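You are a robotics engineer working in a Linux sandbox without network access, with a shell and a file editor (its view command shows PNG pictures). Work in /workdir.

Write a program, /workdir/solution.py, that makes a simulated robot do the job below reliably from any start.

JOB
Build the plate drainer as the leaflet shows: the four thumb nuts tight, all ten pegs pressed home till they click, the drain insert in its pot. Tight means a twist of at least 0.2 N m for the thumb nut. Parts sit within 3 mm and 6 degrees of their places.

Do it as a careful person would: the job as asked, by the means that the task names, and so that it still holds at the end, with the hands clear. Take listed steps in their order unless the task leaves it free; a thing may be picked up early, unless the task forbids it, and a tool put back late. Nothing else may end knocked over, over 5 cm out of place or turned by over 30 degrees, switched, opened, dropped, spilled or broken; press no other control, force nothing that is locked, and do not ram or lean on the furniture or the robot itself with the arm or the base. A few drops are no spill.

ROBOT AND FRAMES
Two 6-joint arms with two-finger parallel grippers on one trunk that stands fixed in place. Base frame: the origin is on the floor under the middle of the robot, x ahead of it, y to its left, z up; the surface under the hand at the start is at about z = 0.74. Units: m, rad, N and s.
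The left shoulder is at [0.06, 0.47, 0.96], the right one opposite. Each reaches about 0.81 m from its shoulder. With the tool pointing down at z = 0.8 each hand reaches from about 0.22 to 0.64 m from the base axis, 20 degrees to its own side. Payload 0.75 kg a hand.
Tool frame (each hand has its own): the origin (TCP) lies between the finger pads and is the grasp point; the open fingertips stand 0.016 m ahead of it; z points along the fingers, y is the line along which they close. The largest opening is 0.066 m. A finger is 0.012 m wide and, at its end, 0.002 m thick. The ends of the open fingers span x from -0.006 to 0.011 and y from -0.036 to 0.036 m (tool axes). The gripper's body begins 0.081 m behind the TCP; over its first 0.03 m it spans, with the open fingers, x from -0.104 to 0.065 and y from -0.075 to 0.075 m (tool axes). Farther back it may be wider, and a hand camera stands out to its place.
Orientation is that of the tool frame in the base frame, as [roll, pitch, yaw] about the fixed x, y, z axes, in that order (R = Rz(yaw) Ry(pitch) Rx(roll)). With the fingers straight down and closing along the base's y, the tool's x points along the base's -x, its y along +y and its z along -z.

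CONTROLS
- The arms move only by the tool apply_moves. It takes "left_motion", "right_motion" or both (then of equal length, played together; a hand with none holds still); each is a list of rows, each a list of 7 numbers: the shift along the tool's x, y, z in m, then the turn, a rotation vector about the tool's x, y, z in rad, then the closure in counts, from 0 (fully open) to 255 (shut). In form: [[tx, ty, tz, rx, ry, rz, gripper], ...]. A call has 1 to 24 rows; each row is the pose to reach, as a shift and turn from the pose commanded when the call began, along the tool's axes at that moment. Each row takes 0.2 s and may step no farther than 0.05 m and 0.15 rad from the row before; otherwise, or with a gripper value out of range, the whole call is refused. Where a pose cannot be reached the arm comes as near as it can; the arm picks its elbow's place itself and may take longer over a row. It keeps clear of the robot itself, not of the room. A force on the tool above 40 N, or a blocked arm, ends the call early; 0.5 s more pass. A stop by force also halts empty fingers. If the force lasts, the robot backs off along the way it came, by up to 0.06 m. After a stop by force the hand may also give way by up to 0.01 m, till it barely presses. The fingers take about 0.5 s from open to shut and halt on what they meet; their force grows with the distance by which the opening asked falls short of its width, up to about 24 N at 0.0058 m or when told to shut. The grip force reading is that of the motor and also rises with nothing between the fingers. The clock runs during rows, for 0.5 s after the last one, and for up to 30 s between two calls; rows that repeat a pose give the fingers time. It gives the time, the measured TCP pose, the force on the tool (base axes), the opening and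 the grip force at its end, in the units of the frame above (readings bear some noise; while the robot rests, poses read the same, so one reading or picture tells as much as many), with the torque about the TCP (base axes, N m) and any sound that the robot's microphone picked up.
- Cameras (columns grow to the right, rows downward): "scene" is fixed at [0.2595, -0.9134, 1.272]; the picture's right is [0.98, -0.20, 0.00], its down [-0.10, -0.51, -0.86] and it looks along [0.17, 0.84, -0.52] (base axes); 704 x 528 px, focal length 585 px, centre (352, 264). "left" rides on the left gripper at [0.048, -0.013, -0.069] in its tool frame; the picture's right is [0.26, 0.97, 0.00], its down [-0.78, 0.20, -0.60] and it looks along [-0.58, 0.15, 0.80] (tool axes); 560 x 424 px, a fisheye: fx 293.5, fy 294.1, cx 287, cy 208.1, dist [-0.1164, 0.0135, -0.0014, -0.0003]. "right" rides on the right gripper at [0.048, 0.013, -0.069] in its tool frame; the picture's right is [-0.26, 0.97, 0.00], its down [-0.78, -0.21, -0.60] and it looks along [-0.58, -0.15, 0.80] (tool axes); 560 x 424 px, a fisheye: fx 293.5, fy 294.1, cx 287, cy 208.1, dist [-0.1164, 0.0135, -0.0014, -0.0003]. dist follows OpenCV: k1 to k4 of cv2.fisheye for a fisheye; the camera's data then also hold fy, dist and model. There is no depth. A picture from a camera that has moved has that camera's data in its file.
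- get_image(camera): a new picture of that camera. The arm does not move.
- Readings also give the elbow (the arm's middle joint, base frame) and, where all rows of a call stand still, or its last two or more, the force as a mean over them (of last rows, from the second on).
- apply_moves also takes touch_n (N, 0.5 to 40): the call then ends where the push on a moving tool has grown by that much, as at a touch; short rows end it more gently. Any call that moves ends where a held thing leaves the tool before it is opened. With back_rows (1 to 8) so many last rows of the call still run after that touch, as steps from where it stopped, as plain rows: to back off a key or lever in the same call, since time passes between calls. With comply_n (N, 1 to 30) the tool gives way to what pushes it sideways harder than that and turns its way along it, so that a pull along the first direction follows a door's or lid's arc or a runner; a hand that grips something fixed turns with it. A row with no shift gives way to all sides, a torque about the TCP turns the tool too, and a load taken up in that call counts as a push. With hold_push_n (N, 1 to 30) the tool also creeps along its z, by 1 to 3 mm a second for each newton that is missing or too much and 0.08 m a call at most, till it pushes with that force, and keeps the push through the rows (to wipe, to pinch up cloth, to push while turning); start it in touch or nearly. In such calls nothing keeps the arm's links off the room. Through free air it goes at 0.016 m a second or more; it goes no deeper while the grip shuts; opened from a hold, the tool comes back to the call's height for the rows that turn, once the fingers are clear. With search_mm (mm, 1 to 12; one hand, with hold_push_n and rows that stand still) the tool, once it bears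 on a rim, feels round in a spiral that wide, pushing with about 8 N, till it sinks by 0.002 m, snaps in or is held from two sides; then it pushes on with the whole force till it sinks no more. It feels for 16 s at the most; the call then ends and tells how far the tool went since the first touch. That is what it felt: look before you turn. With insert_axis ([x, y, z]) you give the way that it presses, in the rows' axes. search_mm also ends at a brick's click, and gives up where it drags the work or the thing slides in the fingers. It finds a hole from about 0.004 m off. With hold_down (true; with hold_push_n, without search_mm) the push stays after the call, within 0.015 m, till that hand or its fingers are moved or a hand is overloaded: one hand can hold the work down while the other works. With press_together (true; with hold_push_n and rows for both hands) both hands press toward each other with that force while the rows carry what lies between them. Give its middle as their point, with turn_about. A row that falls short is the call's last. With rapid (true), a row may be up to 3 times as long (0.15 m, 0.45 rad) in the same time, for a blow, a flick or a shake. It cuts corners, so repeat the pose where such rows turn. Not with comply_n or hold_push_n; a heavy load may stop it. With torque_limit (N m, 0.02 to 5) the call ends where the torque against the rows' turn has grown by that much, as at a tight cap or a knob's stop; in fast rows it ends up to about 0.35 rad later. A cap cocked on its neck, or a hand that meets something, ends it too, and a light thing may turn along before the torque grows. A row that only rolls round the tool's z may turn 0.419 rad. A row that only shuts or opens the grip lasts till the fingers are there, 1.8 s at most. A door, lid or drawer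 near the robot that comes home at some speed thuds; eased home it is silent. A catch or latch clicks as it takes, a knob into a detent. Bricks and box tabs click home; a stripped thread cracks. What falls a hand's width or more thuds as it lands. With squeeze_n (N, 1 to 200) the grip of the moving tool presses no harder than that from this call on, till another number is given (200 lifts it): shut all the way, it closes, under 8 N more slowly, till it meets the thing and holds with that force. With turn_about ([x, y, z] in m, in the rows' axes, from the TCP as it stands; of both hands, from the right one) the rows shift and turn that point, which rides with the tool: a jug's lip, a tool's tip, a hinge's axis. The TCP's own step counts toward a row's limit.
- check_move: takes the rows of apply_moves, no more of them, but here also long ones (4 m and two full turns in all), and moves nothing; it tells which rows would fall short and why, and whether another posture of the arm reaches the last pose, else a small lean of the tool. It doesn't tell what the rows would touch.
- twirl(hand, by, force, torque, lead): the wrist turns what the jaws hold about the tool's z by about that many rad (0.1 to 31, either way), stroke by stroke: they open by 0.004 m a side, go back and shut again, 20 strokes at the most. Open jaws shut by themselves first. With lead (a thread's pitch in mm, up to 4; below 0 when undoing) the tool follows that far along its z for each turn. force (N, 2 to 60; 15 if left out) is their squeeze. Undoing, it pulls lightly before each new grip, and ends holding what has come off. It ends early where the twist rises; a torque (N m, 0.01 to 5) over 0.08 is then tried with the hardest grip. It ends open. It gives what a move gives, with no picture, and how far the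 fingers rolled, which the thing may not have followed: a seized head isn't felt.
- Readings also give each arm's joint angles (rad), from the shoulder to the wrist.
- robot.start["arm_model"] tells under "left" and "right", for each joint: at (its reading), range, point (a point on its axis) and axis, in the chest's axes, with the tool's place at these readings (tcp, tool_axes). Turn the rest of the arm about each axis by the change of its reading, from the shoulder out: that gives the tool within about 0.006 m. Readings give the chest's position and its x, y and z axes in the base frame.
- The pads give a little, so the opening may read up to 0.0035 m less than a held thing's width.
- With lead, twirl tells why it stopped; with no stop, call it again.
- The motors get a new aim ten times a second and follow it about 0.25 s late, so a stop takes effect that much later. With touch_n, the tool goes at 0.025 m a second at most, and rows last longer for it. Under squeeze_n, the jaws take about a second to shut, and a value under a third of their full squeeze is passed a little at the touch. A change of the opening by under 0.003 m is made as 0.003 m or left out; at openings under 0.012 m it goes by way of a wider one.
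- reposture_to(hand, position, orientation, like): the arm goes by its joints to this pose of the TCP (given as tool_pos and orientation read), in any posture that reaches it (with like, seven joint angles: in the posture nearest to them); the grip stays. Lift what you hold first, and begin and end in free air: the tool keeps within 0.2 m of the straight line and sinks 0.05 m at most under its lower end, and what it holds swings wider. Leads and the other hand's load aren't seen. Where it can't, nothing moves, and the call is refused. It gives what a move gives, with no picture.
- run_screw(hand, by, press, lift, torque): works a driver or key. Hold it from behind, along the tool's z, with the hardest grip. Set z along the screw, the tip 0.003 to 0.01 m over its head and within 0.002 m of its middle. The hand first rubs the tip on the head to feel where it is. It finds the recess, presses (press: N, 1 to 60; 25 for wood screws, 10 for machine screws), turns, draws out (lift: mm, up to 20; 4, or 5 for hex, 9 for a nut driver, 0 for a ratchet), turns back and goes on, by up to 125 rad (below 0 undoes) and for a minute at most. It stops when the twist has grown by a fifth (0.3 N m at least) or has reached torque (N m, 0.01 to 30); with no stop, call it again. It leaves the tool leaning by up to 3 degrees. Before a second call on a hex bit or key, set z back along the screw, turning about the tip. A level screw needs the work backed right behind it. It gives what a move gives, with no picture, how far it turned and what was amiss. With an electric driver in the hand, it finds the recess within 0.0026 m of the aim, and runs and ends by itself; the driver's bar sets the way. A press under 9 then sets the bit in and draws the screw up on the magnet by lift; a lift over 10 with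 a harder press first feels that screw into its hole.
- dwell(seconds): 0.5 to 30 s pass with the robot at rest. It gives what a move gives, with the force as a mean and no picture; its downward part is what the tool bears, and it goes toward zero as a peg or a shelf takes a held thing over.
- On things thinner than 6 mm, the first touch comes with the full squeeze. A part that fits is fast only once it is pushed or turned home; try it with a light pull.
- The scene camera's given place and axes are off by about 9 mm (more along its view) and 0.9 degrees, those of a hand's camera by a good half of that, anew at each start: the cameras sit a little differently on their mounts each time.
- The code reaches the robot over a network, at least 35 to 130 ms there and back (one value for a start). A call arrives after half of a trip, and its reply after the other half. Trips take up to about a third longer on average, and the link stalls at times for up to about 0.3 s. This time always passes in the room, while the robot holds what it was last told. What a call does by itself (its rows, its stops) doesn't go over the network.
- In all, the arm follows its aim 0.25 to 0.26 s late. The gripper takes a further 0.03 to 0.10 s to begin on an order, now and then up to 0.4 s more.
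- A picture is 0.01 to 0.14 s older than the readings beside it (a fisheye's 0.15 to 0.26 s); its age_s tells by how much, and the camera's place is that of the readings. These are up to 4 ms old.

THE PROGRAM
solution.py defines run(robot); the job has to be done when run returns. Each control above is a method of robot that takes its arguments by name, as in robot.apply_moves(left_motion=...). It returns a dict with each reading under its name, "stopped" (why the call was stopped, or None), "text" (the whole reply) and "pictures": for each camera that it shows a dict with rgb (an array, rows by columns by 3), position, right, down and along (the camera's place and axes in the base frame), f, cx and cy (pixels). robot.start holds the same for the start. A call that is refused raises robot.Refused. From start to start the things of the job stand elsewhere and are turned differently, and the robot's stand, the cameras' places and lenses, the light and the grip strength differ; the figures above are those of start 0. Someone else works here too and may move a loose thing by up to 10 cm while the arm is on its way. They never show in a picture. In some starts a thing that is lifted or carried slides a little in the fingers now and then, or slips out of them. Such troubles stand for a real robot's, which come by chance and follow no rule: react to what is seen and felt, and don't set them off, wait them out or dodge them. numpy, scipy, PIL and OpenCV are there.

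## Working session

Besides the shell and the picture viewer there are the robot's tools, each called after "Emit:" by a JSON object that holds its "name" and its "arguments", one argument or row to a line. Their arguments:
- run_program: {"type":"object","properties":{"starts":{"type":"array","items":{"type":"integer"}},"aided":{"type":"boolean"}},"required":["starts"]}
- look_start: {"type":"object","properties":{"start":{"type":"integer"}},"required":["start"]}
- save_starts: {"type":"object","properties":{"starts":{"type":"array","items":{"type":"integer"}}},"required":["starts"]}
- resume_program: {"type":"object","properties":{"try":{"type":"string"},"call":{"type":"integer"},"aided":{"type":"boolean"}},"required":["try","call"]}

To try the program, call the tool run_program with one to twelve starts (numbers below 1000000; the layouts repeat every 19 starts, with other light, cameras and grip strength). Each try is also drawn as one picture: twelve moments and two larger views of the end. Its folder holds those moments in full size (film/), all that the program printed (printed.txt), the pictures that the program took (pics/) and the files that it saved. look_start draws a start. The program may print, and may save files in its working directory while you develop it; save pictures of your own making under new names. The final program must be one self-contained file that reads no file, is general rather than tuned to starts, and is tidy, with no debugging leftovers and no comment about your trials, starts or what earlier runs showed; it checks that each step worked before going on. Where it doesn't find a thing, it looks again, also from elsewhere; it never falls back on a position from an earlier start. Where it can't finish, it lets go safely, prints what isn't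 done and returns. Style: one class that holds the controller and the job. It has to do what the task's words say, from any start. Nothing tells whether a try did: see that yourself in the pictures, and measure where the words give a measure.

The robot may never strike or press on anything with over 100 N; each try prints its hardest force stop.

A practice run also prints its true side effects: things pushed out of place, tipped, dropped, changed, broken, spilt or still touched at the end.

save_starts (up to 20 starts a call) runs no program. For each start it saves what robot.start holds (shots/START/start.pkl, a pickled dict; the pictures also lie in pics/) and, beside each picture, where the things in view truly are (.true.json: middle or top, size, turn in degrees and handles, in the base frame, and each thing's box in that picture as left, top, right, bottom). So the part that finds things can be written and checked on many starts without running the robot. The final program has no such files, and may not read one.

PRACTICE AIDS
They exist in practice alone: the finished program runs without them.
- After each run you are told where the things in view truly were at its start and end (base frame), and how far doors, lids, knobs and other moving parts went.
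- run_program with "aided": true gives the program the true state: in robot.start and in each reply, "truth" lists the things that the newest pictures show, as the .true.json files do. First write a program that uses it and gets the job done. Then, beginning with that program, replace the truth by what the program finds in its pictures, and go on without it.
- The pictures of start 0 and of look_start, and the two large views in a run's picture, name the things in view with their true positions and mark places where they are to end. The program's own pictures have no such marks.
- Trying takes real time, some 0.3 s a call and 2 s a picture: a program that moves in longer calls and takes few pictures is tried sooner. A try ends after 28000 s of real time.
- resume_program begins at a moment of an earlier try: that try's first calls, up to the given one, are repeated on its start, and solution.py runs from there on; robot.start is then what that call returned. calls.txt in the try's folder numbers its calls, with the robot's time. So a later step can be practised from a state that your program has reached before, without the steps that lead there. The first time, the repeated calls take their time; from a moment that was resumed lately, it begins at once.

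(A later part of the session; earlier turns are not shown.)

Emit:
{"name": "run_program", "arguments": {
  "starts": [47,50,53,56]
}}

```text
start 47: the program ran to its end; ended at 1376 s after 912 calls; force stops 0; side effects: none; picture: runs/049_start47/film.png
truly, at the start (base frame, m): drainer base middle [0.512, 0.01, 0.764], turned -81.0 degrees; short bearer middle [0.367, 0.271, 0.758], turned -178.0 degrees; peg rail middle [0.472, 0.318, 0.759], turned 3.0 degrees; short bearer middle [0.555, 0.257, 0.758], turned 3.0 degrees; peg rail middle [0.532, 0.442, 0.756], turned -17.0 degrees; cutlery pot middle [0.514, -0.458, 0.78], turned -9.0 degrees; drain insert middle [0.36, -0.179, 0.79], turned 0.0 degrees; thumb nut middle [0.609, -0.229, 0.757], turned -137.0 degrees; thumb nut middle [0.333, -0.423, 0.747], turned 37.0 degrees; thumb nut middle [0.349, -0.473, 0.747], turned -146.0 degrees; thumb nut middle [0.305, -0.356, 0.747], turned 10.0 degrees; plate peg middle [0.425, -0.229, 0.792], turned -90.0 degrees; plate peg middle [0.425, -0.267, 0.792], turned -90.0 degrees; plate peg middle [0.425, -0.305, 0.792], turned -90.0 degrees; plate peg middle [0.425, -0.343, 0.792], turned -90.0 degrees; plate peg middle [0.425, -0.381, 0.792], turned -90.0 degrees
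truly, at the end (base frame, m): drainer base middle [0.38, 0.002, 0.764], turned -96.0 degrees; short bearer middle [0.394, 0.143, 0.754], turned 174.0 degrees; peg rail middle [0.428, 0.035, 0.771], turned -96.0 degrees; short bearer middle [0.373, -0.064, 0.754], turned -6.0 degrees; peg rail middle [0.339, 0.044, 0.771], turned -96.0 degrees; cutlery pot middle [0.368, -0.124, 0.786], turned -1.0 degrees; drain insert middle [0.369, -0.124, 0.8], turned 54.0 degrees; thumb nut middle [0.349, 0.147, 0.787], turned 148.0 degrees; thumb nut middle [0.328, -0.06, 0.787], turned 40.0 degrees; thumb nut middle [0.418, -0.069, 0.787], turned -124.0 degrees; thumb nut middle [0.438, 0.138, 0.787], turned -87.0 degrees; plate peg middle [0.431, 0.067, 0.809], turned 158.0 degrees; plate peg middle [0.434, 0.099, 0.809], turned 144.0 degrees; plate peg middle [0.338, 0.044, 0.809], turned -80.0 degrees; plate peg middle [0.335, 0.012, 0.809], turned -81.0 degrees; plate peg middle [0.332, -0.02, 0.809], turned -19.0 degrees
calls 912 sim 1376 wall 2059

start 50: the program ran to its end; ended at 1478 s after 977 calls; force stops 0; side effects: none; picture: runs/049_start50/film.png
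truly, at the start (base frame, m): drainer base middle [0.534, 0.044, 0.764], turned -97.0 degrees; short bearer middle [0.465, 0.293, 0.758], turned -157.0 degrees; peg rail middle [0.481, 0.384, 0.759], turned 2.0 degrees; short bearer middle [0.635, 0.36, 0.758], turned -81.0 degrees; peg rail middle [0.447, 0.542, 0.756], turned 112.0 degrees; cutlery pot middle [0.624, -0.214, 0.79], turned -84.0 degrees; drain insert middle [0.444, -0.406, 0.79], turned -164.0 degrees; thumb nut middle [0.323, -0.01, 0.747], turned -88.0 degrees; thumb nut middle [0.307, -0.233, 0.747], turned -132.0 degrees; thumb nut middle [0.394, -0.086, 0.747], turned 141.0 degrees; thumb nut middle [0.305, -0.328, 0.747], turned -55.0 degrees; plate peg middle [0.425, -0.179, 0.792], turned -90.0 degrees; plate peg middle [0.425, -0.217, 0.792], turned -90.0 degrees; plate peg middle [0.425, -0.255, 0.792], turned -90.0 degrees; plate peg middle [0.425, -0.293, 0.792], turned -90.0 degrees; plate peg middle [0.425, -0.331, 0.792], turned -90.0 degrees
truly, at the end (base frame, m): drainer base middle [0.369, 0.025, 0.764], turned -95.0 degrees; short bearer middle [0.363, -0.041, 0.754], turned -5.0 degrees; peg rail middle [0.328, 0.067, 0.771], turned -95.0 degrees; short bearer middle [0.382, 0.166, 0.754], turned 175.0 degrees; peg rail middle [0.418, 0.059, 0.771], turned -95.0 degrees; cutlery pot middle [0.357, -0.101, 0.786], turned -132.0 degrees; drain insert middle [0.356, -0.101, 0.8], turned -124.0 degrees; thumb nut middle [0.337, 0.17, 0.787], turned -74.0 degrees; thumb nut middle [0.408, -0.045, 0.787], turned -174.0 degrees; thumb nut middle [0.318, -0.037, 0.787], turned 125.0 degrees; thumb nut middle [0.427, 0.162, 0.787], turned 76.0 degrees; plate peg middle [0.42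, 0.091, 0.809], turned 40.0 degrees; plate peg middle [0.415, 0.027, 0.809], turned 70.0 degrees; plate peg middle [0.325, 0.035, 0.809], turned -78.0 degrees; plate peg middle [0.322, 0.003, 0.809], turned -32.0 degrees; plate peg middle [0.423, 0.123, 0.809], turned 86.0 degrees
calls 977 sim 1478 wall 2365

start 53: the program ran to its end; ended at 1492 s after 978 calls; force stops 1, the hardest at 42 N; side effects: none; picture: runs/049_start53/film.png
truly, at the start (base frame, m): drainer base middle [0.533, -0.045, 0.764], turned -104.0 degrees; short bearer middle [0.372, 0.201, 0.758], turned -25.0 degrees; peg rail middle [0.485, 0.263, 0.759], turned -2.0 degrees; short bearer middle [0.585, 0.201, 0.758], turned -165.0 degrees; peg rail middle [0.426, 0.369, 0.758], turned -161.0 degrees; cutlery pot middle [0.634, -0.406, 0.79], turned 116.0 degrees; drain insert middle [0.453, -0.487, 0.79], turned -5.0 degrees; thumb nut middle [0.305, -0.041, 0.747], turned 51.0 degrees; thumb nut middle [0.32, -0.434, 0.749], turned 150.0 degrees; thumb nut middle [0.325, -0.179, 0.747], turned 13.0 degrees; thumb nut middle [0.525, -0.292, 0.757], turned 2.0 degrees; plate peg middle [0.425, -0.279, 0.792], turned -90.0 degrees; plate peg middle [0.425, -0.317, 0.792], turned -90.0 degrees; plate peg middle [0.425, -0.355, 0.792], turned -90.0 degrees; plate peg middle [0.425, -0.393, 0.792], turned -90.0 degrees; plate peg middle [0.425, -0.431, 0.792], turned -90.0 degrees
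truly, at the end (base frame, m): drainer base middle [0.365, 0.002, 0.764], turned -97.0 degrees; short bearer middle [0.383, 0.143, 0.754], turned -7.0 degrees; peg rail middle [0.415, 0.034, 0.771], turned -97.0 degrees; short bearer middle [0.357, -0.064, 0.754], turned 173.0 degrees; peg rail middle [0.326, 0.046, 0.771], turned 83.0 degrees; cutlery pot middle [0.35, -0.123, 0.786], turned 153.0 degrees; drain insert middle [0.35, -0.122, 0.8], turned 50.0 degrees; thumb nut middle [0.402, -0.069, 0.787], turned 53.0 degrees; thumb nut middle [0.338, 0.148, 0.787], turned 46.0 degrees; thumb nut middle [0.312, -0.058, 0.787], turned 37.0 degrees; thumb nut middle [0.428, 0.137, 0.787], turned 146.0 degrees; plate peg middle [0.423, 0.098, 0.809], turned 84.0 degrees; plate peg middle [0.33, 0.077, 0.809], turned 68.0 degrees; plate peg middle [0.326, 0.045, 0.809], turned -7.0 degrees; plate peg middle [0.318, -0.018, 0.809], turned -36.0 degrees; plate peg middle [0.322, 0.013, 0.809], turned -5.0 degrees
calls 978 sim 1492 wall 2360

start 56: the program ran to its end; ended at 2103 s after 1028 calls; force stops 0; side effects: none; picture: runs/049_start56/film.png
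truly, at the start (base frame, m): drainer base middle [0.545, -0.038, 0.764], turned -88.0 degrees; short bearer middle [0.445, 0.391, 0.753], turned -14.0 degrees; peg rail middle [0.486, 0.265, 0.759], turned 4.0 degrees; short bearer middle [0.324, 0.128, 0.754], turned -100.0 degrees; peg rail middle [0.485, 0.313, 0.759], turned -178.0 degrees; cutlery pot middle [0.301, -0.32, 0.785], turned 0.0 degrees; drain insert middle [0.632, -0.336, 0.8], turned 75.0 degrees; thumb nut middle [0.317, -0.159, 0.747], turned -148.0 degrees; thumb nut middle [0.334, -0.213, 0.747], turned -128.0 degrees; thumb nut middle [0.335, -0.416, 0.757], turned -80.0 degrees; thumb nut middle [0.411, -0.49, 0.747], turned 127.0 degrees; plate peg middle [0.425, -0.279, 0.792], turned -90.0 degrees; plate peg middle [0.425, -0.317, 0.792], turned -90.0 degrees; plate peg middle [0.425, -0.355, 0.792], turned -90.0 degrees; plate peg middle [0.425, -0.393, 0.792], turned -90.0 degrees; plate peg middle [0.425, -0.431, 0.792], turned -90.0 degrees
truly, at the end (base frame, m): drainer base middle [0.384, -0.011, 0.768], turned -99.0 degrees; short bearer middle [0.407, 0.129, 0.761], turned 171.0 degrees; peg rail middle [0.346, 0.034, 0.776], turned -99.0 degrees; short bearer middle [0.373, -0.076, 0.756], turned 171.0 degrees; peg rail middle [0.434, 0.019, 0.775], turned -99.0 degrees; cutlery pot middle [0.301, -0.32, 0.785], turned 0.0 degrees; drain insert middle [0.632, -0.336, 0.8], turned 75.0 degrees; thumb nut middle [0.329, -0.069, 0.789], turned 161.0 degrees; thumb nut middle [0.418, -0.084, 0.789], turned -171.0 degrees; thumb nut middle [0.452, 0.121, 0.794], turned -175.0 degrees; thumb nut middle [0.363, 0.136, 0.794], turned -34.0 degrees; plate peg middle [0.425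, -0.279, 0.792], turned -90.0 degrees; plate peg middle [0.425, -0.317, 0.792], turned -90.0 degrees; plate peg middle [0.425, -0.355, 0.792], turned -90.0 degrees; plate peg middle [0.425, -0.393, 0.792], turned -90.0 degrees; plate peg middle [0.425, -0.431, 0.792], turned -90.0 degrees
Stopped: the near left nut could not be fitted. Not done: near left nut, peg 1 of the far row, peg 2 of the far row, peg 3 of the far row, peg 4 of the far row, peg 5 of the far row, peg 1 of the near row, peg 2 of the near row, peg 3 of the near row, peg 4 of the near row, peg 5 of the near row, pot, insert
calls 1028 sim 2103 wall 2848
```

```bash
cd /workdir; dev/sm 049 2>&1 | cut -c1-190 | head -150
```

```text
== 049_start47
[42] bring_base: RESTAGE R0.00 d 55s | [69] right bearer: RESTAGE L0.00 R-0.26---+ 84s | [127] left bearer: L0.00+ 30s | [149] far rail: L-0.26---+ 47s | [187] near rail: L0.00+ 25s | [205] 
== 049_start50
[42] bring_base: RESTAGE R0.00 RESTAGE R0.00 d 75s | [82] right bearer: L0.26---+ 67s | [132] left bearer: L0.26+ 34s | [153] far rail: L-0.26--+ 49s | [189] near rail: L0.00-+ 33s | [213] f
== 049_start53
[42] bring_base: RESTAGE R0.00 RESTAGE R0.00 d 77s | [81] right bearer: L-0.75--------+ 102s | [160] left bearer: L0.00+ 26s | [179] far rail: L-0.26+w 32s | [202] near rail: L0.00-+ 41s | [
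== 049_start56
[42] bring_base: RESTAGE R-0.52 RESTAGE R0.00 d 86s | [88] right bearer: R0.00+ 33s | [108] left bearer: L0.00+ 39s | [136] far rail: L0.26+ 32s | [157] near rail: L0.00{164 3 (left hand): t
```

View /workdir/runs/049_start56/film.png

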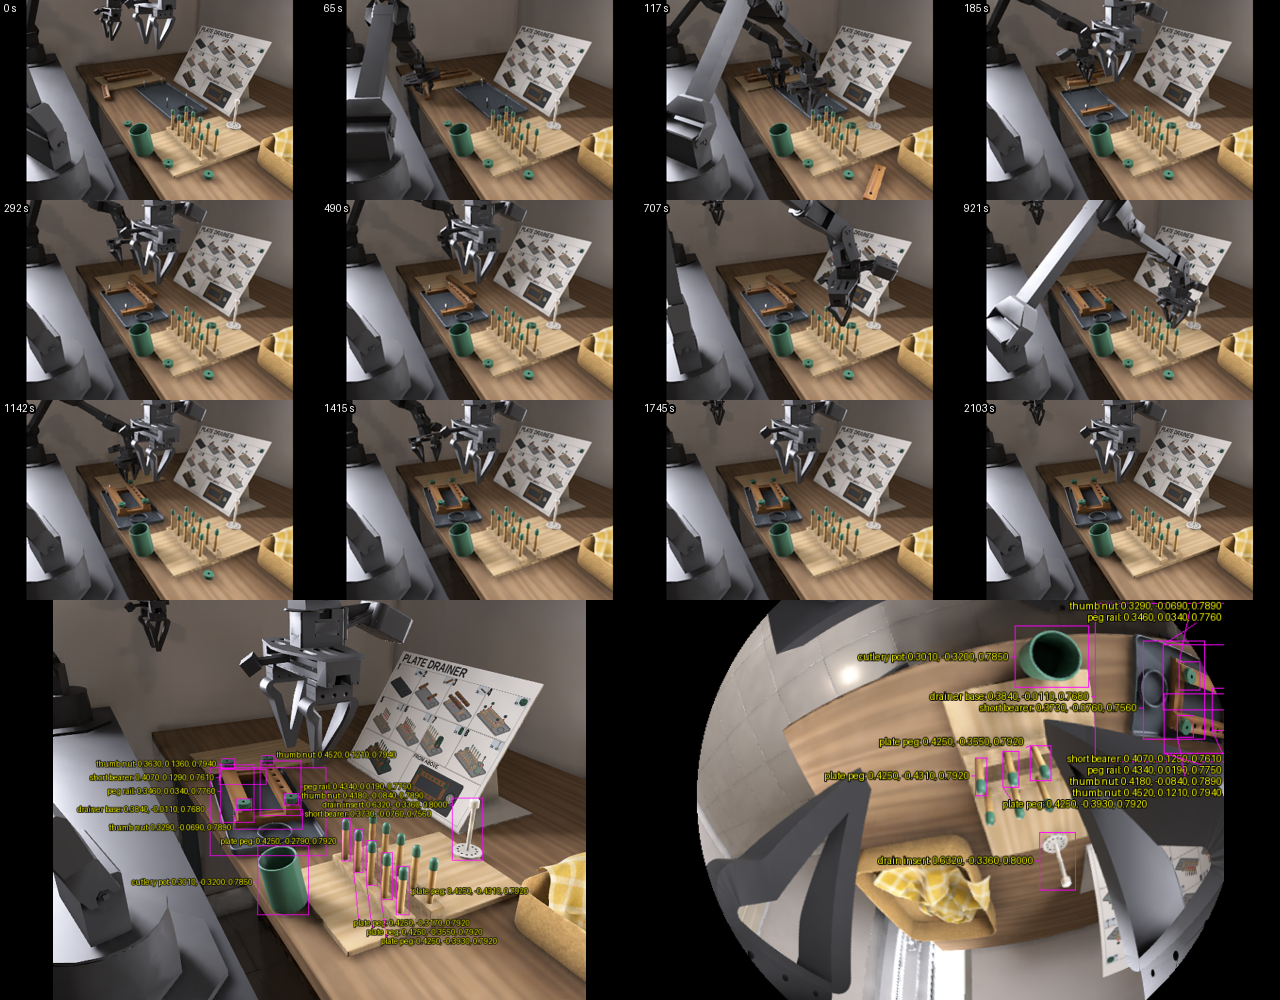

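```bash
cd /workdir && dev/sm 049 2>&1 | tr '|' '\n' | cut -c1-230
```

```text
== 049_start47
[42] bring_base: RESTAGE R0.00 d 55s 
 [69] right bearer: RESTAGE L0.00 R-0.26---+ 84s 
 [127] left bearer: L0.00+ 30s 
 [149] far rail: L-0.26---+ 47s 
 [187] near rail: L0.00+ 25s 
 [205] far right nut: R0.00+.......t. 124s 
 [278] near right nut: R0.00+.......t. 130s 
 [356] far left nut: RESTAGE R-0.26 L0.00--+.......t. 163s 
 [455] near left nut: RESTAGE R-0.26 L0.00+.......tt. 147s 
 [550] pf1: R-0.68+<snap> 60s 
 [587] pf2: R-0.52+<snap> 52s 
 [618] pf3: R-0.52-+<snap> 58s 
 [661] pf4: R-0.26<snap>+ 26s 
 [680] pf5: R-0.26+<snap> 34s 
 [707] pn1: R-0.52-+<snap> 57s 
 [748] pn2: R-0.52+<snap> 56s 
 [785] pn3: R-0.26+<snap> 40s 
 [813] pn4: R-0.26+<snap> 37s 
 [842] pn5: R0.00+<snap> 41s 
 [873] pot: R-0.26+ 22s 
 [889] insert: R0.00+ 35s
== 049_start50
[42] bring_base: RESTAGE R0.00 RESTAGE R0.00 d 75s 
 [82] right bearer: L0.26---+ 67s 
 [132] left bearer: L0.26+ 34s 
 [153] far rail: L-0.26--+ 49s 
 [189] near rail: L0.00-+ 33s 
 [213] far right nut: R0.00+.......t. 125s 
 [287] near right nut: R0.00+.......tt. 134s 
 [370] far left nut: RESTAGE R-0.26 L0.00+.......t. 157s 
 [467] near left nut: RESTAGE R0.26 L0.00+.......t. 159s 
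 [558] pf1: R-0.68+<snap> 61s 
 [597] pf2: R-0.52+<snap> 51s 
 [628] pf3: R-0.52---+<snap> 68s 
 [675] pf4: R-0.52+<snap> 46s 
 [705] pf5: R-0.26-+<snap> 63s 
 [756] pn1: R-0.52+<snap> 50s 
 [789] pn2: R-0.52+<snap> 52s 
 [820] pn3: R-0.26+<snap> 43s 
 [851] pn4: R-0.26--+<snap> 60s 
 [902] pn5: R-0.26+<snap> 36s 
 [929] pot: R-0.52+ 24s 
 [947] insert: R0.00-+ 41s
== 049_start53
[42] bring_base: RESTAGE R0.00 RESTAGE R0.00 d 77s 
 [81] right bearer: L-0.75--------+ 102s 
 [160] left bearer: L0.00+ 26s 
 [179] far rail: L-0.26+w 32s 
 [202] near rail: L0.00-+ 41s 
 [233] far right nut: R0.00+.......t. 125s 
 [304] near right nut: R0.00+.......t. 144s 
 [384] far left nut: RESTAGE R-0.26 L0.00+.......t. 147s 
 [473] near left nut: RESTAGE R0.52 L0.00+.......t. 161s 
 [566] pf1: R-0.68--+<snap> 75s 
 [618] pf2: R-0.52-+<snap> 63s 
 [659] pf3: R-0.52+<snap> 48s 
 [691] pf4: R-0.26+{722  (right hand): the force on the tool passed } 43s 
 [723] pf5: R-0.26-+<snap> 50s 
 [765] pn1: R-0.52+<snap> 61s 
 [803] pn2: R-0.52+<snap> 51s 
 [837] pn3: R-0.26-+<snap> 45s 
 [872] pn4: R-0.26+<snap> 43s 
 [904] pn5: R0.00+<snap> 40s 
 [934] pot: R-0.26+ 26s 
 [952] insert: R0.00+ 38s
== 049_start56
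[42] bring_base: RESTAGE R-0.52 RESTAGE R0.00 d 86s 
 [88] right bearer: R0.00+ 33s 
 [108] left bearer: L0.00+ 39s 
 [136] far rail: L0.26+ 32s 
 [157] near rail: L0.00{164 3 (left hand): the held thing left the tool;} FINDBASE SEARCH RESTAGE L-0.26r FINDBASE SEARCH RESTAGE L0.00r FINDBASE SEARCH L0.00-+ 545s 
 [327] far right nut: R0.00+.......t. 132s 
 [397] near right nut: R0.00+.......t. 139s 
 [475] far left nut: RESTAGE R-0.26 L0.00+.......tt. 145s 
 [568] near left nut: RESTAGE R0.26 L0.00+.......tt !standing. FINDBASE SEARCH. !standing. FINDBASE SEARCH. !standing. FINDBASE SEARCH. !standing. FINDBASE SEARCH. !standing. FINDBASE SEARCH. !standing. FINDBASE SEARCH. !standing.
```

```bash
cd /workdir && grep -n "#691 \|#723 " runs/049_start53/log.txt; awk '/CHECKPOINT 691/,/CHECKPOINT 723/' runs/049_start53/log.txt | tail -42 | cut -c1-220
```

```text
1639:    #723 1134.0 app R4 (413.4,1.9,901.9) s0.539 q5=0.06 F[-1, 0, -6] Tz-0.00 w0.0
        - sight_held right = True [1 fits s0.81 n81 d(-0.5,0.0,0.1) r(-1.5,-11.2,0.2)]
        > let_go right 0.0236
          #710 1117.3 app R1 (413.1,3.7,842.4) s0.560 q5=0.06 F[2, 2, -3] Tz-0.01 w23.5
          #711 1119.0 app R5 (410.4,-0.1,887.8) s0.565 q5=0.06 F[0, -1, -5] Tz-0.01 w23.5
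             e(-0.9,-1.9,0.6) 100121
        < let_go None
      < lodge True
    < start True
  < fit_in None
  > press peg@(412.0,2.4,813.5) l0 peg 4 of the far row
    > travel right (410.4,0.3,894.0)l17
      #712 1121.2 app R8 (411.0,0.5,894.9) s0.540 q5=0.05 F[9, 12, -1] Tz-0.02 w35.5
         e(0.6,0.2,0.9) 002200
    < travel True
      look #713
        - sight_base  = (367.3,3.3,739.8)l0 [1 fits s0.93 n80 d(0.7,1.4,-0.2) r(0.1,-0.4,3.1)]
      - aim peg 4 of the far row = (412.4,2.9,809.0)l0 [4 fits s0.98 n90 d(49.7,32.8,31.0) r(0.5,-0.7,0.4)]
    - standing right peg@(412.0,2.4,813.5) l0 peg 4 of the far row = 0.004378 
    #714 1122.7 app R1 (411.1,0.8,895.1) s0.540 q5=0.05 F[5, 6, 1] Tz0.00 w0.0
    #715 1124.0 app R3 (408.3,-0.3,876.1) s0.533 q5=0.06 F[2, 2, 3] Tz-0.02 w0.0
       e(0.5,0.5,-0.7) 222102
    #716 1125.4 app R4 (408.2,-0.3,867.1) s0.533 q5=0.06 F[4, 5, 8] Tz-0.03 w0.0
       e(0.3,0.4,-3.4) 122201
    #717 1126.6 app R3 (408.3,-0.1,866.8) s0.531 q5=0.06 F[7, 9, 11] Tz-0.02 w0.0
       e(0.4,0.6,1.7) 112200
    #718 1127.8 app R3 (409.9,0.0,866.5) s0.534 q5=0.05 F[-7, -8, 17] Tz-0.05 w0.0
       e(-1.0,-0.8,1.7) 020220
    #719 1129.0 app R3 (410.2,0.8,866.4) s0.534 q5=0.06 F[-7, -10, 20] Tz-0.05 w0.0
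       e(-0.6,-0.1,1.8) 120101
    #720 1130.2 app R3 (411.5,-0.3,866.4) s0.534 q5=0.06 F[1, 2, 31] Tz-0.04 w0.0
       e(0.6,-1.1,2.0) 020111
    #721 1131.4 app R3 (411.5,0.3,866.1) s0.534 q5=0.05 F[5, 7, 35] Tz-0.12 w0.0
       e(0.7,-0.5,1.8) 120211
    #722 1132.5 app R3 (411.6,0.4,866.8) s0.534 q5=0.06 F[-1, -1, 1] Tz0.04 w0.0 STOP stopped in row 3 (right hand): the force on the tool passed its limit at 42 N (the readings are from after the stop); the commanded po
       e(0.8,-0.4,2.7) 120221
    #723 1134.0 app R4 (413.4,1.9,901.9) s0.539 q5=0.06 F[-1, 0, -6] Tz-0.00 w0.0
       e(1.8,1.5,15.0) 100121
  < press True
< install None
> bring_base 
< bring_base None
CHECKPOINT 723 t 1134 wall 1695
```

```bash
cd /workdir && awk '/CHECKPOINT 157/,/CHECKPOINT 327/' runs/049_start56/log.txt | grep -v "^ *e(\|travel" | cut -c1-200 | head -260
```

```text
CHECKPOINT 157 t 234 wall 366
> install near rail
  > pick rail@(482.7,263.1,758.2) l0 left a0.00 r0.0 o46 c0.1
      #158 238.4 app L18 (487.5,263.9,809.8) s0.477 q5=-0.58 F[9, -6, -3] Tz-0.04 w65.5
    look #159
    - sight_loose rail@(482.7,263.1,758.2) l0 = None [1 fits s0.91 n231 d(-0.6,-0.0,0.7) r(-1.5,-3.2,-1.6)]
    #160 239.5 app L2 (485.8,264.0,798.4) s0.474 q5=-0.58 F[3, -2, 3] Tz-0.02 w45.5
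    #161 240.9 app L4 (486.2,264.4,768.9) s0.473 q5=-0.58 F[2, -1, 4] Tz0.01 w45.5
    #162 242.2 app L1 (486.0,264.6,768.8) s0.473 q5=-0.58 F[1, -1, -1] Tz0.04 w27.8
    #163 243.8 app L5 (484.1,265.3,792.0) s0.473 q5=-0.57 F[-2, 1, -7] Tz0.04 w27.8
  < pick True
  > fit_in left near rail
    > start left near rail
        #164 247.5 app L19 (406.1,54.6,824.0) s0.546 q5=0.32 F[3, -3, 0] Tz0.00 w0.0 STOP stopped in row 13 (left hand): the held thing left the tool; the commanded pose is now the measured one
    < start ASTRAY
  < fit_in ASTRAY
  > find_base 
      #165 248.4 rep L0 (405.6,55.1,825.2) s0.547 q5=0.32 F[-6, 7, -1] Tz-0.04 w0.0
      #166 252.8 app L19 (291.4,420.2,1020.8) s0.352 q5=-0.28 F[8, -2, 2] Tz0.01 w0.0
      #167 253.6 rep R0 (288.6,-421.8,1019.8) s0.349 q5=0.21 F[-1, -1, -2] Tz0.01 w38.0
      #168 257.9 app R18 (381.9,-21.7,899.7) s0.532 q5=1.50 F[2, 2, 4] Tz0.02 w66.0
    look #169
      #170 262.2 app R18 (383.0,-23.5,899.9) s0.530 q5=-0.00 F[6, 8, -2] Tz0.06 w66.0
    look #171
      #172 266.6 app R18 (381.8,-22.1,900.4) s0.531 q5=-1.50 F[-2, -3, 1] Tz-0.02 w66.0
    look #173
  < find_base None
  > search rail [0.4049 0.0585 0.8142]
      #174 275.2 app R20 (305.5,-406.5,1021.0) s0.363 q5=0.13 F[9, 2, 1] Tz-0.00 w66.0
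      #175 276.8 app R5 (290.4,-420.4,1020.0) s0.352 q5=0.22 F[8, 2, 2] Tz0.02 w66.0
      #176 281.4 app L20 (411.0,80.8,919.3) s0.512 q5=1.36 F[-8, 9, 0] Tz-0.02 w66.0
      #177 283.0 app L5 (405.9,57.9,900.1) s0.516 q5=1.45 F[2, -2, 4] Tz0.02 w66.0
    look #178
      #179 287.3 app L18 (405.0,59.4,900.8) s0.517 q5=-0.05 F[0, 1, -1] Tz0.05 w66.0
    look #180
      #181 291.6 app L18 (405.5,57.9,901.0) s0.517 q5=-1.55 F[4, -4, 2] Tz0.02 w66.0
    look #182
  < search None
  > restage rail@(487.7,130.8,766.2) l86
    > pick rail@(487.7,130.8,766.2) l86 left a-0.26 r1.6 o35 c0.1
        #183 308.8 app L20 (488.7,129.0,825.9) s0.535 q5=0.94 F[-11, 7, 1] Tz0.01 w66.0
        #184 310.0 app L3 (489.8,129.2,823.5) s0.535 q5=0.94 F[4, -3, 2] Tz-0.01 w66.0
      look #185
      - sight_loose rail@(487.7,130.8,766.2) l86 = None [5 fits s0.41 n140 d(7.7,0.1,0.2) r(-4.2,10.9,4.7)]
      #186 311.3 app L3 (496.0,129.2,811.5) s0.540 q5=0.94 F[-13, 8, 2] Tz0.04 w35.0
      #187 312.7 app L4 (497.2,129.2,783.5) s0.539 q5=0.96 F[3, -2, 3] Tz0.01 w35.0
      #188 314.0 app L1 (497.5,129.0,783.1) s0.538 q5=0.96 F[8, -6, -1] Tz-0.00 w0.0
      > let_go left 0.035
        #189 315.3 app L1 (497.6,128.8,783.3) s0.538 q5=0.96 F[2, -1, -1] Tz0.03 w35.0
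        #190 316.9 app L5 (498.0,133.1,826.7) s0.541 q5=0.95 F[-1, 0, -5] Tz-0.01 w35.0
      < let_go None
    < pick ASTRAY
  < restage ASTRAY
  > find_base 
      #191 321.2 app L18 (291.0,420.7,1021.5) s0.352 q5=-0.28 F[7, -2, 2] Tz0.02 w35.0
      #192 325.4 app R18 (382.3,-24.0,898.6) s0.531 q5=1.50 F[-2, -4, 2] Tz-0.02 w66.0
    look #193
      #194 329.8 app R18 (383.0,-23.3,899.7) s0.531 q5=0.00 F[4, 4, -2] Tz0.06 w66.0
    look #195
      #196 334.1 app R18 (383.0,-23.4,901.0) s0.531 q5=-1.50 F[0, 0, -1] Tz0.03 w66.0
    look #197
  < find_base None
  > search rail [0.4954 0.1309 0.7664]
      #198 344.9 app R20 (305.0,-405.1,1020.3) s0.362 q5=0.14 F[8, 2, 2] Tz-0.05 w66.0
      #199 346.4 app R5 (289.8,-419.2,1020.1) s0.351 q5=0.23 F[7, 1, 1] Tz-0.00 w66.0
      #200 351.1 app L20 (494.8,131.0,904.3) s0.530 q5=1.44 F[2, -1, 3] Tz-0.07 w66.0
      #201 352.3 app L3 (494.9,130.4,900.2) s0.529 q5=1.44 F[1, -1, 3] Tz0.00 w66.0
    look #202
      #203 356.6 app L18 (496.4,131.8,900.6) s0.531 q5=-0.05 F[-8, 6, 0] Tz0.02 w66.0
    look #204
      #205 361.0 app L18 (495.3,131.1,901.3) s0.530 q5=-1.56 F[10, -8, -1] Tz-0.01 w66.0
    look #206
      #207 375.8 app L20 (526.9,152.1,899.9) s0.544 q5=0.80 F[-11, 7, 0] Tz-0.04 w66.0
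      #208 378.2 app L9 (535.9,157.4,899.6) s0.548 q5=1.45 F[-6, 4, 1] Tz-0.03 w66.0
    look #209
      #210 382.6 app L18 (535.3,157.0,900.9) s0.547 q5=-0.05 F[12, -8, -1] Tz0.04 w66.0
    look #211
      #212 386.9 app L18 (535.3,157.0,899.9) s0.548 q5=-1.55 F[-9, 6, -1] Tz0.04 w66.0
    look #213
      #214 405.2 app L20 (423.2,142.6,903.2) s0.471 q5=0.60 F[10, -8, -1] Tz0.01 w66.0
      #215 408.0 app L11 (376.7,149.4,901.3) s0.434 q5=1.44 F[7, -7, -1] Tz0.00 w66.0
    look #216
      #217 412.4 app L18 (375.4,149.8,899.9) s0.432 q5=-0.06 F[3, -3, 1] Tz-0.02 w66.0
    look #218
      #219 416.7 app L18 (375.9,149.8,900.3) s0.432 q5=-1.55 F[1, -1, 0] Tz0.01 w66.0
    look #220
  < search None
  > restage rail@(484.7,130.3,774.5) l74
    > pick rail@(484.7,130.3,774.5) l74 left a0.00 r-1.6 o35 c1.7
        #221 437.7 app L20 (481.7,127.0,832.5) s0.520 q5=0.48 F[-9, 10, 1] Tz-0.08 w66.0
        #222 438.9 app L3 (482.0,125.5,831.6) s0.520 q5=0.49 F[1, -2, 4] Tz-0.01 w66.0
      look #223
      - sight_loose rail@(484.7,130.3,774.5) l74 = None [5 fits s0.41 n141 d(-2.7,4.7,-0.3) r(4.8,-14.6,-3.8)]
      #224 440.5 app L3 (478.2,129.8,819.4) s0.512 q5=0.46 F[11, -11, -3] Tz-0.01 w35.0
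      #225 441.9 app L4 (478.1,131.1,789.4) s0.509 q5=0.43 F[2, -2, 4] Tz0.00 w35.0
      #226 443.2 app L1 (478.4,131.8,789.1) s0.509 q5=0.44 F[7, -7, -1] Tz0.01 w0.0
      > let_go left 0.035
        #227 444.5 app L1 (478.8,132.0,789.2) s0.509 q5=0.44 F[5, -6, 0] Tz-0.02 w35.0
        #228 446.1 app L5 (474.7,131.8,832.7) s0.510 q5=0.47 F[0, 3, -6] Tz0.02 w35.0
      < let_go None
    < pick ASTRAY
  < restage ASTRAY
  > find_base 
      #229 450.4 app L18 (291.6,420.4,1021.2) s0.353 q5=-0.28 F[8, -2, 2] Tz0.05 w35.0
      #230 454.6 app R18 (381.9,-25.6,898.4) s0.528 q5=1.50 F[-4, -6, 0] Tz-0.03 w66.0
    look #231
      #232 458.9 app R18 (382.3,-23.5,900.4) s0.531 q5=-0.00 F[-6, -7, 0] Tz0.05 w66.0
    look #233
      #234 463.3 app R18 (383.1,-23.1,900.0) s0.530 q5=-1.50 F[5, 8, 1] Tz-0.01 w66.0
    look #235
  < find_base None
  > search rail [0.482  0.135  0.7743]
      #236 474.0 app R20 (305.8,-404.8,1020.2) s0.363 q5=0.14 F[6, 2, 1] Tz0.02 w66.0
      #237 475.6 app R5 (291.0,-419.8,1020.2) s0.352 q5=0.22 F[7, 3, 2] Tz-0.02 w66.0
      #238 480.3 app L20 (482.5,136.1,903.6) s0.519 q5=1.45 F[-1, 0, 2] Tz-0.05 w66.0
      #239 481.5 app L3 (482.7,135.6,900.5) s0.517 q5=1.45 F[3, -2, 4] Tz0.01 w66.0
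    look #240
      #241 485.8 app L18 (482.0,135.5,900.5) s0.518 q5=-0.05 F[-6, 6, 0] Tz0.00 w66.0
    look #242
      #243 490.1 app L18 (481.7,134.5,901.0) s0.518 q5=-1.55 F[6, -4, 0] Tz-0.01 w66.0
    look #244
      #245 503.7 app L20 (522.8,152.3,900.7) s0.540 q5=0.79 F[-12, 8, -1] Tz-0.05 w66.0
      #246 506.1 app L9 (535.9,157.8,900.5) s0.548 q5=1.45 F[-3, 2, 1] Tz-0.02 w66.0
    look #247
      #248 510.6 app L18 (535.7,156.8,900.1) s0.547 q5=-0.05 F[6, -4, 2] Tz0.05 w66.0
    look #249
      #250 515.0 app L18 (535.5,156.8,900.8) s0.548 q5=-1.55 F[-3, 3, -2] Tz0.01 w66.0
    look #251
      #252 533.2 app L20 (424.5,142.8,903.9) s0.472 q5=0.60 F[8, -8, -2] Tz-0.03 w66.0
      #253 536.0 app L11 (376.0,150.0,900.8) s0.432 q5=1.45 F[6, -5, -2] Tz-0.03 w66.0
    look #254
      #255 540.3 app L18 (375.8,150.5,900.0) s0.433 q5=-0.05 F[-7, 6, 0] Tz0.07 w66.0
    look #256
      #257 544.7 app L18 (375.9,150.1,900.4) s0.433 q5=-1.56 F[2, -1, -1] Tz0.02 w66.0
    look #258
      #259 564.6 app L15 (289.3,419.9,1020.7) s0.350 q5=-0.28 F[8, -3, 2] Tz-0.02 w66.0
      #260 568.7 app R17 (534.0,-157.0,898.7) s0.546 q5=1.51 F[-1, 1, 2] Tz-0.00 w66.0
    look #261
      #262 573.0 app R18 (535.4,-158.2,899.4) s0.548 q5=-0.00 F[-2, -2, 2] Tz0.00 w66.0
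    look #263
      #264 577.4 app R18 (533.4,-157.7,899.4) s0.546 q5=-1.50 F[10, 7, -1] Tz-0.01 w66.0
    look #265
      #266 595.5 app R20 (406.5,-143.8,902.3) s0.459 q5=0.96 F[9, 8, -1] Tz-0.01 w66.0
      #267 597.7 app R8 (375.0,-149.8,899.7) s0.433 q5=1.51 F[6, 7, -1] Tz-0.03 w66.0
    look #268
      #269 602.0 app R18 (377.6,-149.6,902.3) s0.434 q5=0.00 F[-4, -4, -2] Tz0.05 w66.0
    look #270
      #271 606.4 app R18 (374.4,-150.3,899.0) s0.433 q5=-1.50 F[2, 1, 4] Tz0.05 w66.0
    look #272
      #273 621.5 app R20 (291.3,-418.8,1020.3) s0.352 q5=0.22 F[7, 3, 1] Tz0.02 w66.0
      #274 622.9 app R4 (290.3,-419.1,1020.3) s0.352 q5=0.23 F[5, 2, 1] Tz-0.00 w66.0
      #275 627.3 app L19 (546.0,451.7,900.4) s0.467 q5=1.45 F[-1, 0, 4] Tz-0.02 w66.0
    look #276
      #277 631.7 app L18 (546.7,449.9,900.8) s0.466 q5=-0.06 F[5, 1, -3] Tz0.02 w66.0
    look #278
      #279 636.0 app L18 (545.6,449.6,899.8) s0.466 q5=-1.55 F[-7, 0, 0] Tz0.01 w66.0
    look #280
      #281 650.9 app L20 (422.3,449.2,906.4) s0.353 q5=0.69 F[10, 0, -1] Tz-0.02 w66.0
      #282 653.5 app L10 (375.1,450.4,898.2) s0.306 q5=1.45 F[1, 0, 2] Tz0.04 w66.0
    look #283
      #284 657.9 app L18 (375.8,450.3,900.6) s0.309 q5=-0.06 F[4, 0, -4] Tz-0.02 w66.0
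    look #285
      #286 662.2 app L18 (376.6,451.1,900.5) s0.308 q5=-1.56 F[4, 1, 0] Tz0.01 w66.0
    look #287
      #288 681.1 app L18 (287.9,420.2,1019.0) s0.349 q5=-0.27 F[5, -1, -2] Tz-0.02 w66.0
      #289 685.4 app R18 (545.8,-450.7,901.3) s0.466 q5=1.50 F[2, 1, 4] Tz-0.02 w66.0
    look #290
      #291 689.7 app R18 (545.7,-449.0,900.8) s0.467 q5=0.00 F[-5, -1, 1] Tz-0.02 w66.0
    look #292
      #293 694.1 app R18 (546.3,-450.9,899.9) s0.467 q5=-1.50 F[1, 1, 2] Tz0.02 w66.0
    look #294
      #295 706.8 app R20 (416.3,-448.8,905.5) s0.347 q5=0.85 F[9, 0, -2] Tz-0.04 w66.0
      #296 709.2 app R9 (376.1,-449.3,898.6) s0.308 q5=1.51 F[1, 0, 3] Tz0.06 w66.0
    look #297
      #298 713.5 app R18 (376.8,-449.8,900.2) s0.309 q5=0.01 F[3, 1, -4] Tz0.05 w66.0
    look #299
      #300 717.9 app R18 (374.8,-450.1,899.1) s0.307 q5=-1.50 F[8, 1, -1] Tz0.07 w66.0
    look #301
  < search None
  > pick rail@(482.7,130.7,756.5) l1 left a0.00 r0.0 o46 c1.4
      #302 746.0 app R19 (289.1,-420.1,1018.1) s0.350 q5=0.23 F[5, 1, -3] Tz-0.00 w66.0
      #303 750.2 app L18 (479.8,152.0,812.3) s0.536 q5=0.73 F[-1, 1, 3] Tz-0.03 w66.0
    look #304
    - sight_loose rail@(482.7,130.7,756.5) l1 = None [5 fits s0.49 n245 d(0.4,-2.6,-0.2) r(26.3,22.0,2.9)]
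    #305 751.6 app L3 (480.9,149.4,802.0) s0.544 q5=0.72 F[-11, 10, 1] Tz0.00 w46.0
    #306 753.0 app L4 (480.5,148.7,772.8) s0.542 q5=0.72 F[2, -3, 3] Tz0.03 w46.0
    #307 754.4 app L1 (480.6,148.7,772.7) s0.542 q5=0.72 F[5, -5, 0] Tz0.01 w27.8
    #308 756.0 app L5 (480.7,149.6,795.5) s0.543 q5=0.72 F[1, 0, -5] Tz0.02 w27.8
  < pick True
  > fit_in left near rail
    > start left near rail
        #309 758.8 app L11 (372.1,37.8,835.4) s0.540 q5=0.57 F[9, -14, -2] Tz0.04 w27.8
      > line_up left near rail (337.6,36.1,786.2)l0 None
        #310 760.2 app L4 (372.4,37.1,823.2) s0.538 q5=0.57 F[1, -3, 4] Tz-0.03 w27.8
        look #311
        - sight_held left False = True [9 fits s0.39 n255 d(-2.6,0.4,-0.3) r(-4.4,11.2,-1.8)]
          - sight_base  = (381.2,-23.5,740.8)l0 [1 fits s0.81 n125 d(-1.4,0.1,0.8) r(-4.7,-0.1,0.9)]
        - aim near rail = (336.1,14.6,771.6)l0 [1 fits s0.81 n125 d(-1.4,0.1,0.8) r(-4.7,-0.1,0.9)]
        #312 762.1 app L5 (335.9,37.1,818.6) s0.518 q5=0.51 F[8, -12, -4] Tz0.07 w27.8
      < line_up (335.8,36.0,786.0)l0
      > enter left near rail (335.8,36.0,786.0)l0 -0.0004 -0
        #313 763.1 app L2 (337.2,34.3,818.5) s0.518 q5=0.51 F[1, -1, -2] Tz0.01 w27.8
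        #314 764.1 app L2 (337.2,34.4,818.5) s0.518 q5=0.51 F[4, -8, 0] Tz-0.00 w27.8
        #315 765.1 app L2 (337.0,34.5,818.5) s0.518 q5=0.51 F[4, -7, 0] Tz0.03 w27.8
        #316 766.5 app L4 (335.7,36.9,812.8) s0.518 q5=0.51 F[-5, 9, 8] Tz-0.06 w27.8
      < enter False
      #317 767.7 app L3 (336.7,36.1,818.3) s0.518 q5=0.51 F[4, -6, -3] Tz0.00 w27.8
      > line_up left near rail (335.8,36.0,786.0)l0 None
        #318 769.7 app L7 (370.6,37.8,822.5) s0.536 q5=0.57 F[-8, 13, 0] Tz-0.04 w27.8
        look #319
        - sight_held left False = True [9 fits s0.39 n253 d(0.1,0.0,-0.5) r(0.3,-10.1,-1.9)]
          - sight_base  = (381.3,-23.8,740.7)l0 [1 fits s0.81 n126 d(0.1,-0.3,0.7) r(-4.9,-0.9,0.0)]
        - aim near rail = (336.3,14.3,771.4)l0 [1 fits s0.81 n126 d(0.1,-0.3,0.7) r(-4.9,-0.9,0.0)]
        #320 771.6 app L5 (335.9,36.4,817.3) s0.519 q5=0.51 F[8, -13, -4] Tz-0.00 w27.8
      < line_up (335.9,35.4,785.6)l0
      > enter left near rail (335.9,35.4,785.6)l0 -0.0004 -0
        #321 772.6 app L2 (336.6,34.4,817.3) s0.519 q5=0.51 F[0, -2, -1] Tz0.01 w27.8
        #322 774.0 app L4 (335.0,35.8,808.3) s0.519 q5=0.51 F[-3, 3, 3] Tz0.06 w27.8
      < enter True
      > lodge left near rail (335.9,35.4,785.6)l0
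        > sink left (335.9,35.4,785.6)l0
          #323 775.4 app L4 (335.5,35.5,795.1) s0.518 q5=0.51 F[2, -4, 4] Tz0.01 w27.8
          #324 776.8 app L4 (335.4,35.5,786.1) s0.518 q5=0.51 F[0, -2, 8] Tz0.02 w27.8
        < sink True
        > let_go left 0.04
          #325 777.6 app L1 (335.5,35.5,784.9) s0.517 q5=0.51 F[-1, 1, -2] Tz0.00 w39.8
          #326 779.4 app L6 (334.8,35.6,829.2) s0.522 q5=0.51 F[-2, 0, -5] Tz0.04 w39.8
        < let_go None
      < lodge True
    < start True
  < fit_in None
  > check rail@(336.3,14.2,771.8) l0 near rail
      look #327
        - sight_base  = (381.7,-23.7,741.9)l0 [4 fits s0.77 n176 d(0.4,0.1,1.8) r(-2.8,4.7,-0.5)]
      - aim near rail = (336.9,14.3,773.1)l0 [4 fits s0.77 n176 d(0.4,0.1,1.8) r(-2.8,4.7,-0.5)]
    - standing left rail@(336.3,14.2,771.8) l0 near rail = -0.0003297 
  < check True
< install None
> bring_base 
< bring_base None
CHECKPOINT 327 t 779 wall 1010
```

```bash
cd /workdir && for r in 53 47 50; do echo == $r; awk '/> press/,/< press/' runs/049_start$r/log.txt | grep -v "^ *e(\|travel\|look\|sight_base\| aim" | sed 's/ s0\.[0-9]* q5=[-0-9.]*//; s/Tz[-0-9.]* //' | awk '/standing/{printf "\n%s left %s: ", $4,$NF} /app/ && /w0\.[0-9]/{split($5,a,","); sub(/\)/,"",a[3]); f=$8; sub(/\]/,"",f); printf "%s/%s%s ", a[3], f, (/HEARD/?"*":"")}'; echo; done
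```

```text
== 53

peg@(424.3,99.5,815.5) left 0.004282: 894.7/0 881.5/3 872.1/12 867.2/13* 887.2/-6 
peg@(424.3,102.2,809.0) left -0.0001016: 
peg@(420.0,66.0,816.6) left 0.00835: 896.1/-3 881.4/3 881.4/1 872.6/12 872.2/12 867.3/19* 887.8/-5 
peg@(420.1,67.0,809.0) left 0.003546: 
peg@(416.1,34.5,815.3) left 0.008049: 894.9/-2 882.5/4 871.8/9 871.4/13 866.4/17* 885.9/-5 
peg@(416.0,34.4,809.0) left 0.003811: 
peg@(412.0,2.4,813.5) left 0.004378: 895.1/1 876.1/3 867.1/8 866.8/11 866.5/17 866.4/20 866.4/31 866.1/35 866.8/1 901.9/-6 
peg@(408.5,-29.0,816.9) left 0.008195: 899.6/0 882.1/4 872.6/10 872.3/6 867.3/14* 886.7/-6 
peg@(408.3,-29.0,809.0) left 0.003559: 
peg@(334.6,109.0,815.5) left 0.01197: 895.7/-2 885.0/3 872.5/14 872.3/16 866.8/12* 885.8/-4 
peg@(334.5,109.8,809.0) left 0.003931: 
peg@(330.3,77.5,815.7) left 0.01109: 894.7/-1 883.5/3 883.3/-1 872.0/10 871.6/5 866.2/15* 886.0/-6 
peg@(330.7,77.7,809.0) left 0.004175: 
peg@(327.0,45.8,817.0) left 0.01208: 898.5/-3 882.4/2 873.1/12 867.4/10* 888.9/-4 
peg@(327.6,45.9,809.0) left 0.003805: 
peg@(323.1,14.2,816.1) left 0.01143: 896.7/0 883.1/3 871.3/14 867.2/12* 886.5/-5 
peg@(323.7,14.3,809.0) left 0.003988: 
peg@(319.5,-17.9,814.2) left 0.01089: 894.5/0 883.3/0 871.4/11 871.0/10 867.0/14* 887.1/-4 
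peg@(319.7,-17.8,809.0) left 0.007204: 
== 47

peg@(432.8,97.1,815.2) left 0.007995: 896.1/0 878.9/4 877.2/1 877.4/-1 869.7/13 869.4/14 865.2/15* 884.7/-5 
peg@(431.9,98.4,809.0) left 0.003681: 
peg@(429.5,65.2,815.4) left 0.007766: 895.0/0 879.5/-1 870.5/8 869.9/13 865.3/15* 886.9/-6 
peg@(428.6,66.3,809.0) left 0.003663: 
peg@(426.3,33.7,816.4) left 0.0116: 900.0/1 888.2/0 871.7/11 871.1/11 866.5/14* 887.8/-5 
peg@(426.5,33.8,809.0) left 0.007064: 
peg@(422.7,1.5,811.9) left 0.003805: 
peg@(419.7,-30.2,815.7) left 0.0113: 896.6/-2 888.6/-1 888.2/-3 886.3/0 873.6/8 872.2/12 867.6/15* 888.5/-5 
peg@(419.3,-29.8,809.0) left 0.003833: 
peg@(343.6,105.8,815.3) left 0.01177: 895.0/-1 882.3/2 882.3/-2 884.0/-3 870.6/10 869.7/12 865.1/15* 886.5/-6 
peg@(342.4,106.8,809.0) left 0.004005: 
peg@(340.4,73.7,815.5) left 0.01193: 892.7/-2 882.2/-1 870.3/12 869.5/13 865.0/14* 884.9/-6 
peg@(338.9,75.3,809.0) left 0.003938: 
peg@(336.8,42.0,816.3) left 0.008084: 898.2/-2 881.4/4 873.5/9 872.4/7 867.7/14* 889.6/-4 
peg@(336.6,42.1,809.0) left 0.007312: 
peg@(333.5,10.0,816.2) left 0.01185: 897.8/0 884.4/1 873.4/9 873.1/9 868.1/13* 890.0/-5 
peg@(333.8,10.3,809.0) left 0.007541: 
peg@(330.5,-21.7,817.9) left 0.01186: 900.8/-1 886.9/3 884.5/-1 873.2/9 872.3/12 867.9/16* 888.3/-4 
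peg@(330.3,-21.3,809.0) left 0.007361: 
== 50

peg@(424.5,119.8,815.6) left 0.00802: 894.5/-3 880.6/3 872.1/14 870.0/7 867.7/16* 888.0/-4 
peg@(425.1,122.6,809.0) left 0.003874: 
peg@(421.8,88.3,816.3) left 0.01172: 898.2/0 887.9/-1 872.7/11 871.9/14 867.7/14* 888.0/-4 
peg@(422.3,90.4,809.0) left 0.003801: 
peg@(419.0,56.5,813.0) left 0.004044: 
peg@(415.9,24.8,816.2) left 0.01106: 898.5/-2 887.9/-1 871.6/5 871.3/11 866.2/13* 888.6/-5 
peg@(416.1,24.9,809.0) left 0.003475: 
peg@(413.4,-6.9,816.7) left 0.01059: 898.4/0 882.7/1 889.6/-1 890.0/4 870.6/4 854.2/4 874.8/-4 
peg@(413.0,-4.9,809.0) left 0.01107: 887.6/1 881.8/1 885.0/-2 871.6/10 871.2/13 871.0/15 870.8/22 870.6/26 870.3/30 866.0/30* 887.3/-5 
peg@(413.4,-4.5,809.0) left 0.003809: 
peg@(334.7,128.0,815.9) left 0.007982: 895.0/-2 881.0/3 872.9/11 868.4/11* 887.7/-5 
peg@(335.5,130.0,809.0) left 0.003532: 
peg@(331.8,96.4,815.2) left 0.007945: 895.1/-2 881.5/3 880.4/-2 872.5/13 868.5/10* 889.0/-5 
peg@(332.6,97.9,809.0) left 0.003692: 
peg@(329.1,64.3,816.7) left 0.01141: 898.1/0 885.8/1 871.5/10 867.0/10* 888.6/-5 
peg@(329.0,64.7,809.0) left 0.003437: 
peg@(326.4,32.9,817.1) left 0.01102: 900.0/-2 888.9/-1 872.1/7 871.3/14 871.1/16 866.7/24* 886.2/-4 
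peg@(326.1,32.9,809.0) left 0.007232: 
peg@(323.7,1.0,816.7) left 0.007971: 897.0/-2 885.6/-2 873.0/10 871.9/12 867.8/16* 887.4/-5 
peg@(323.0,1.0,809.0) left 0.003723: 
```

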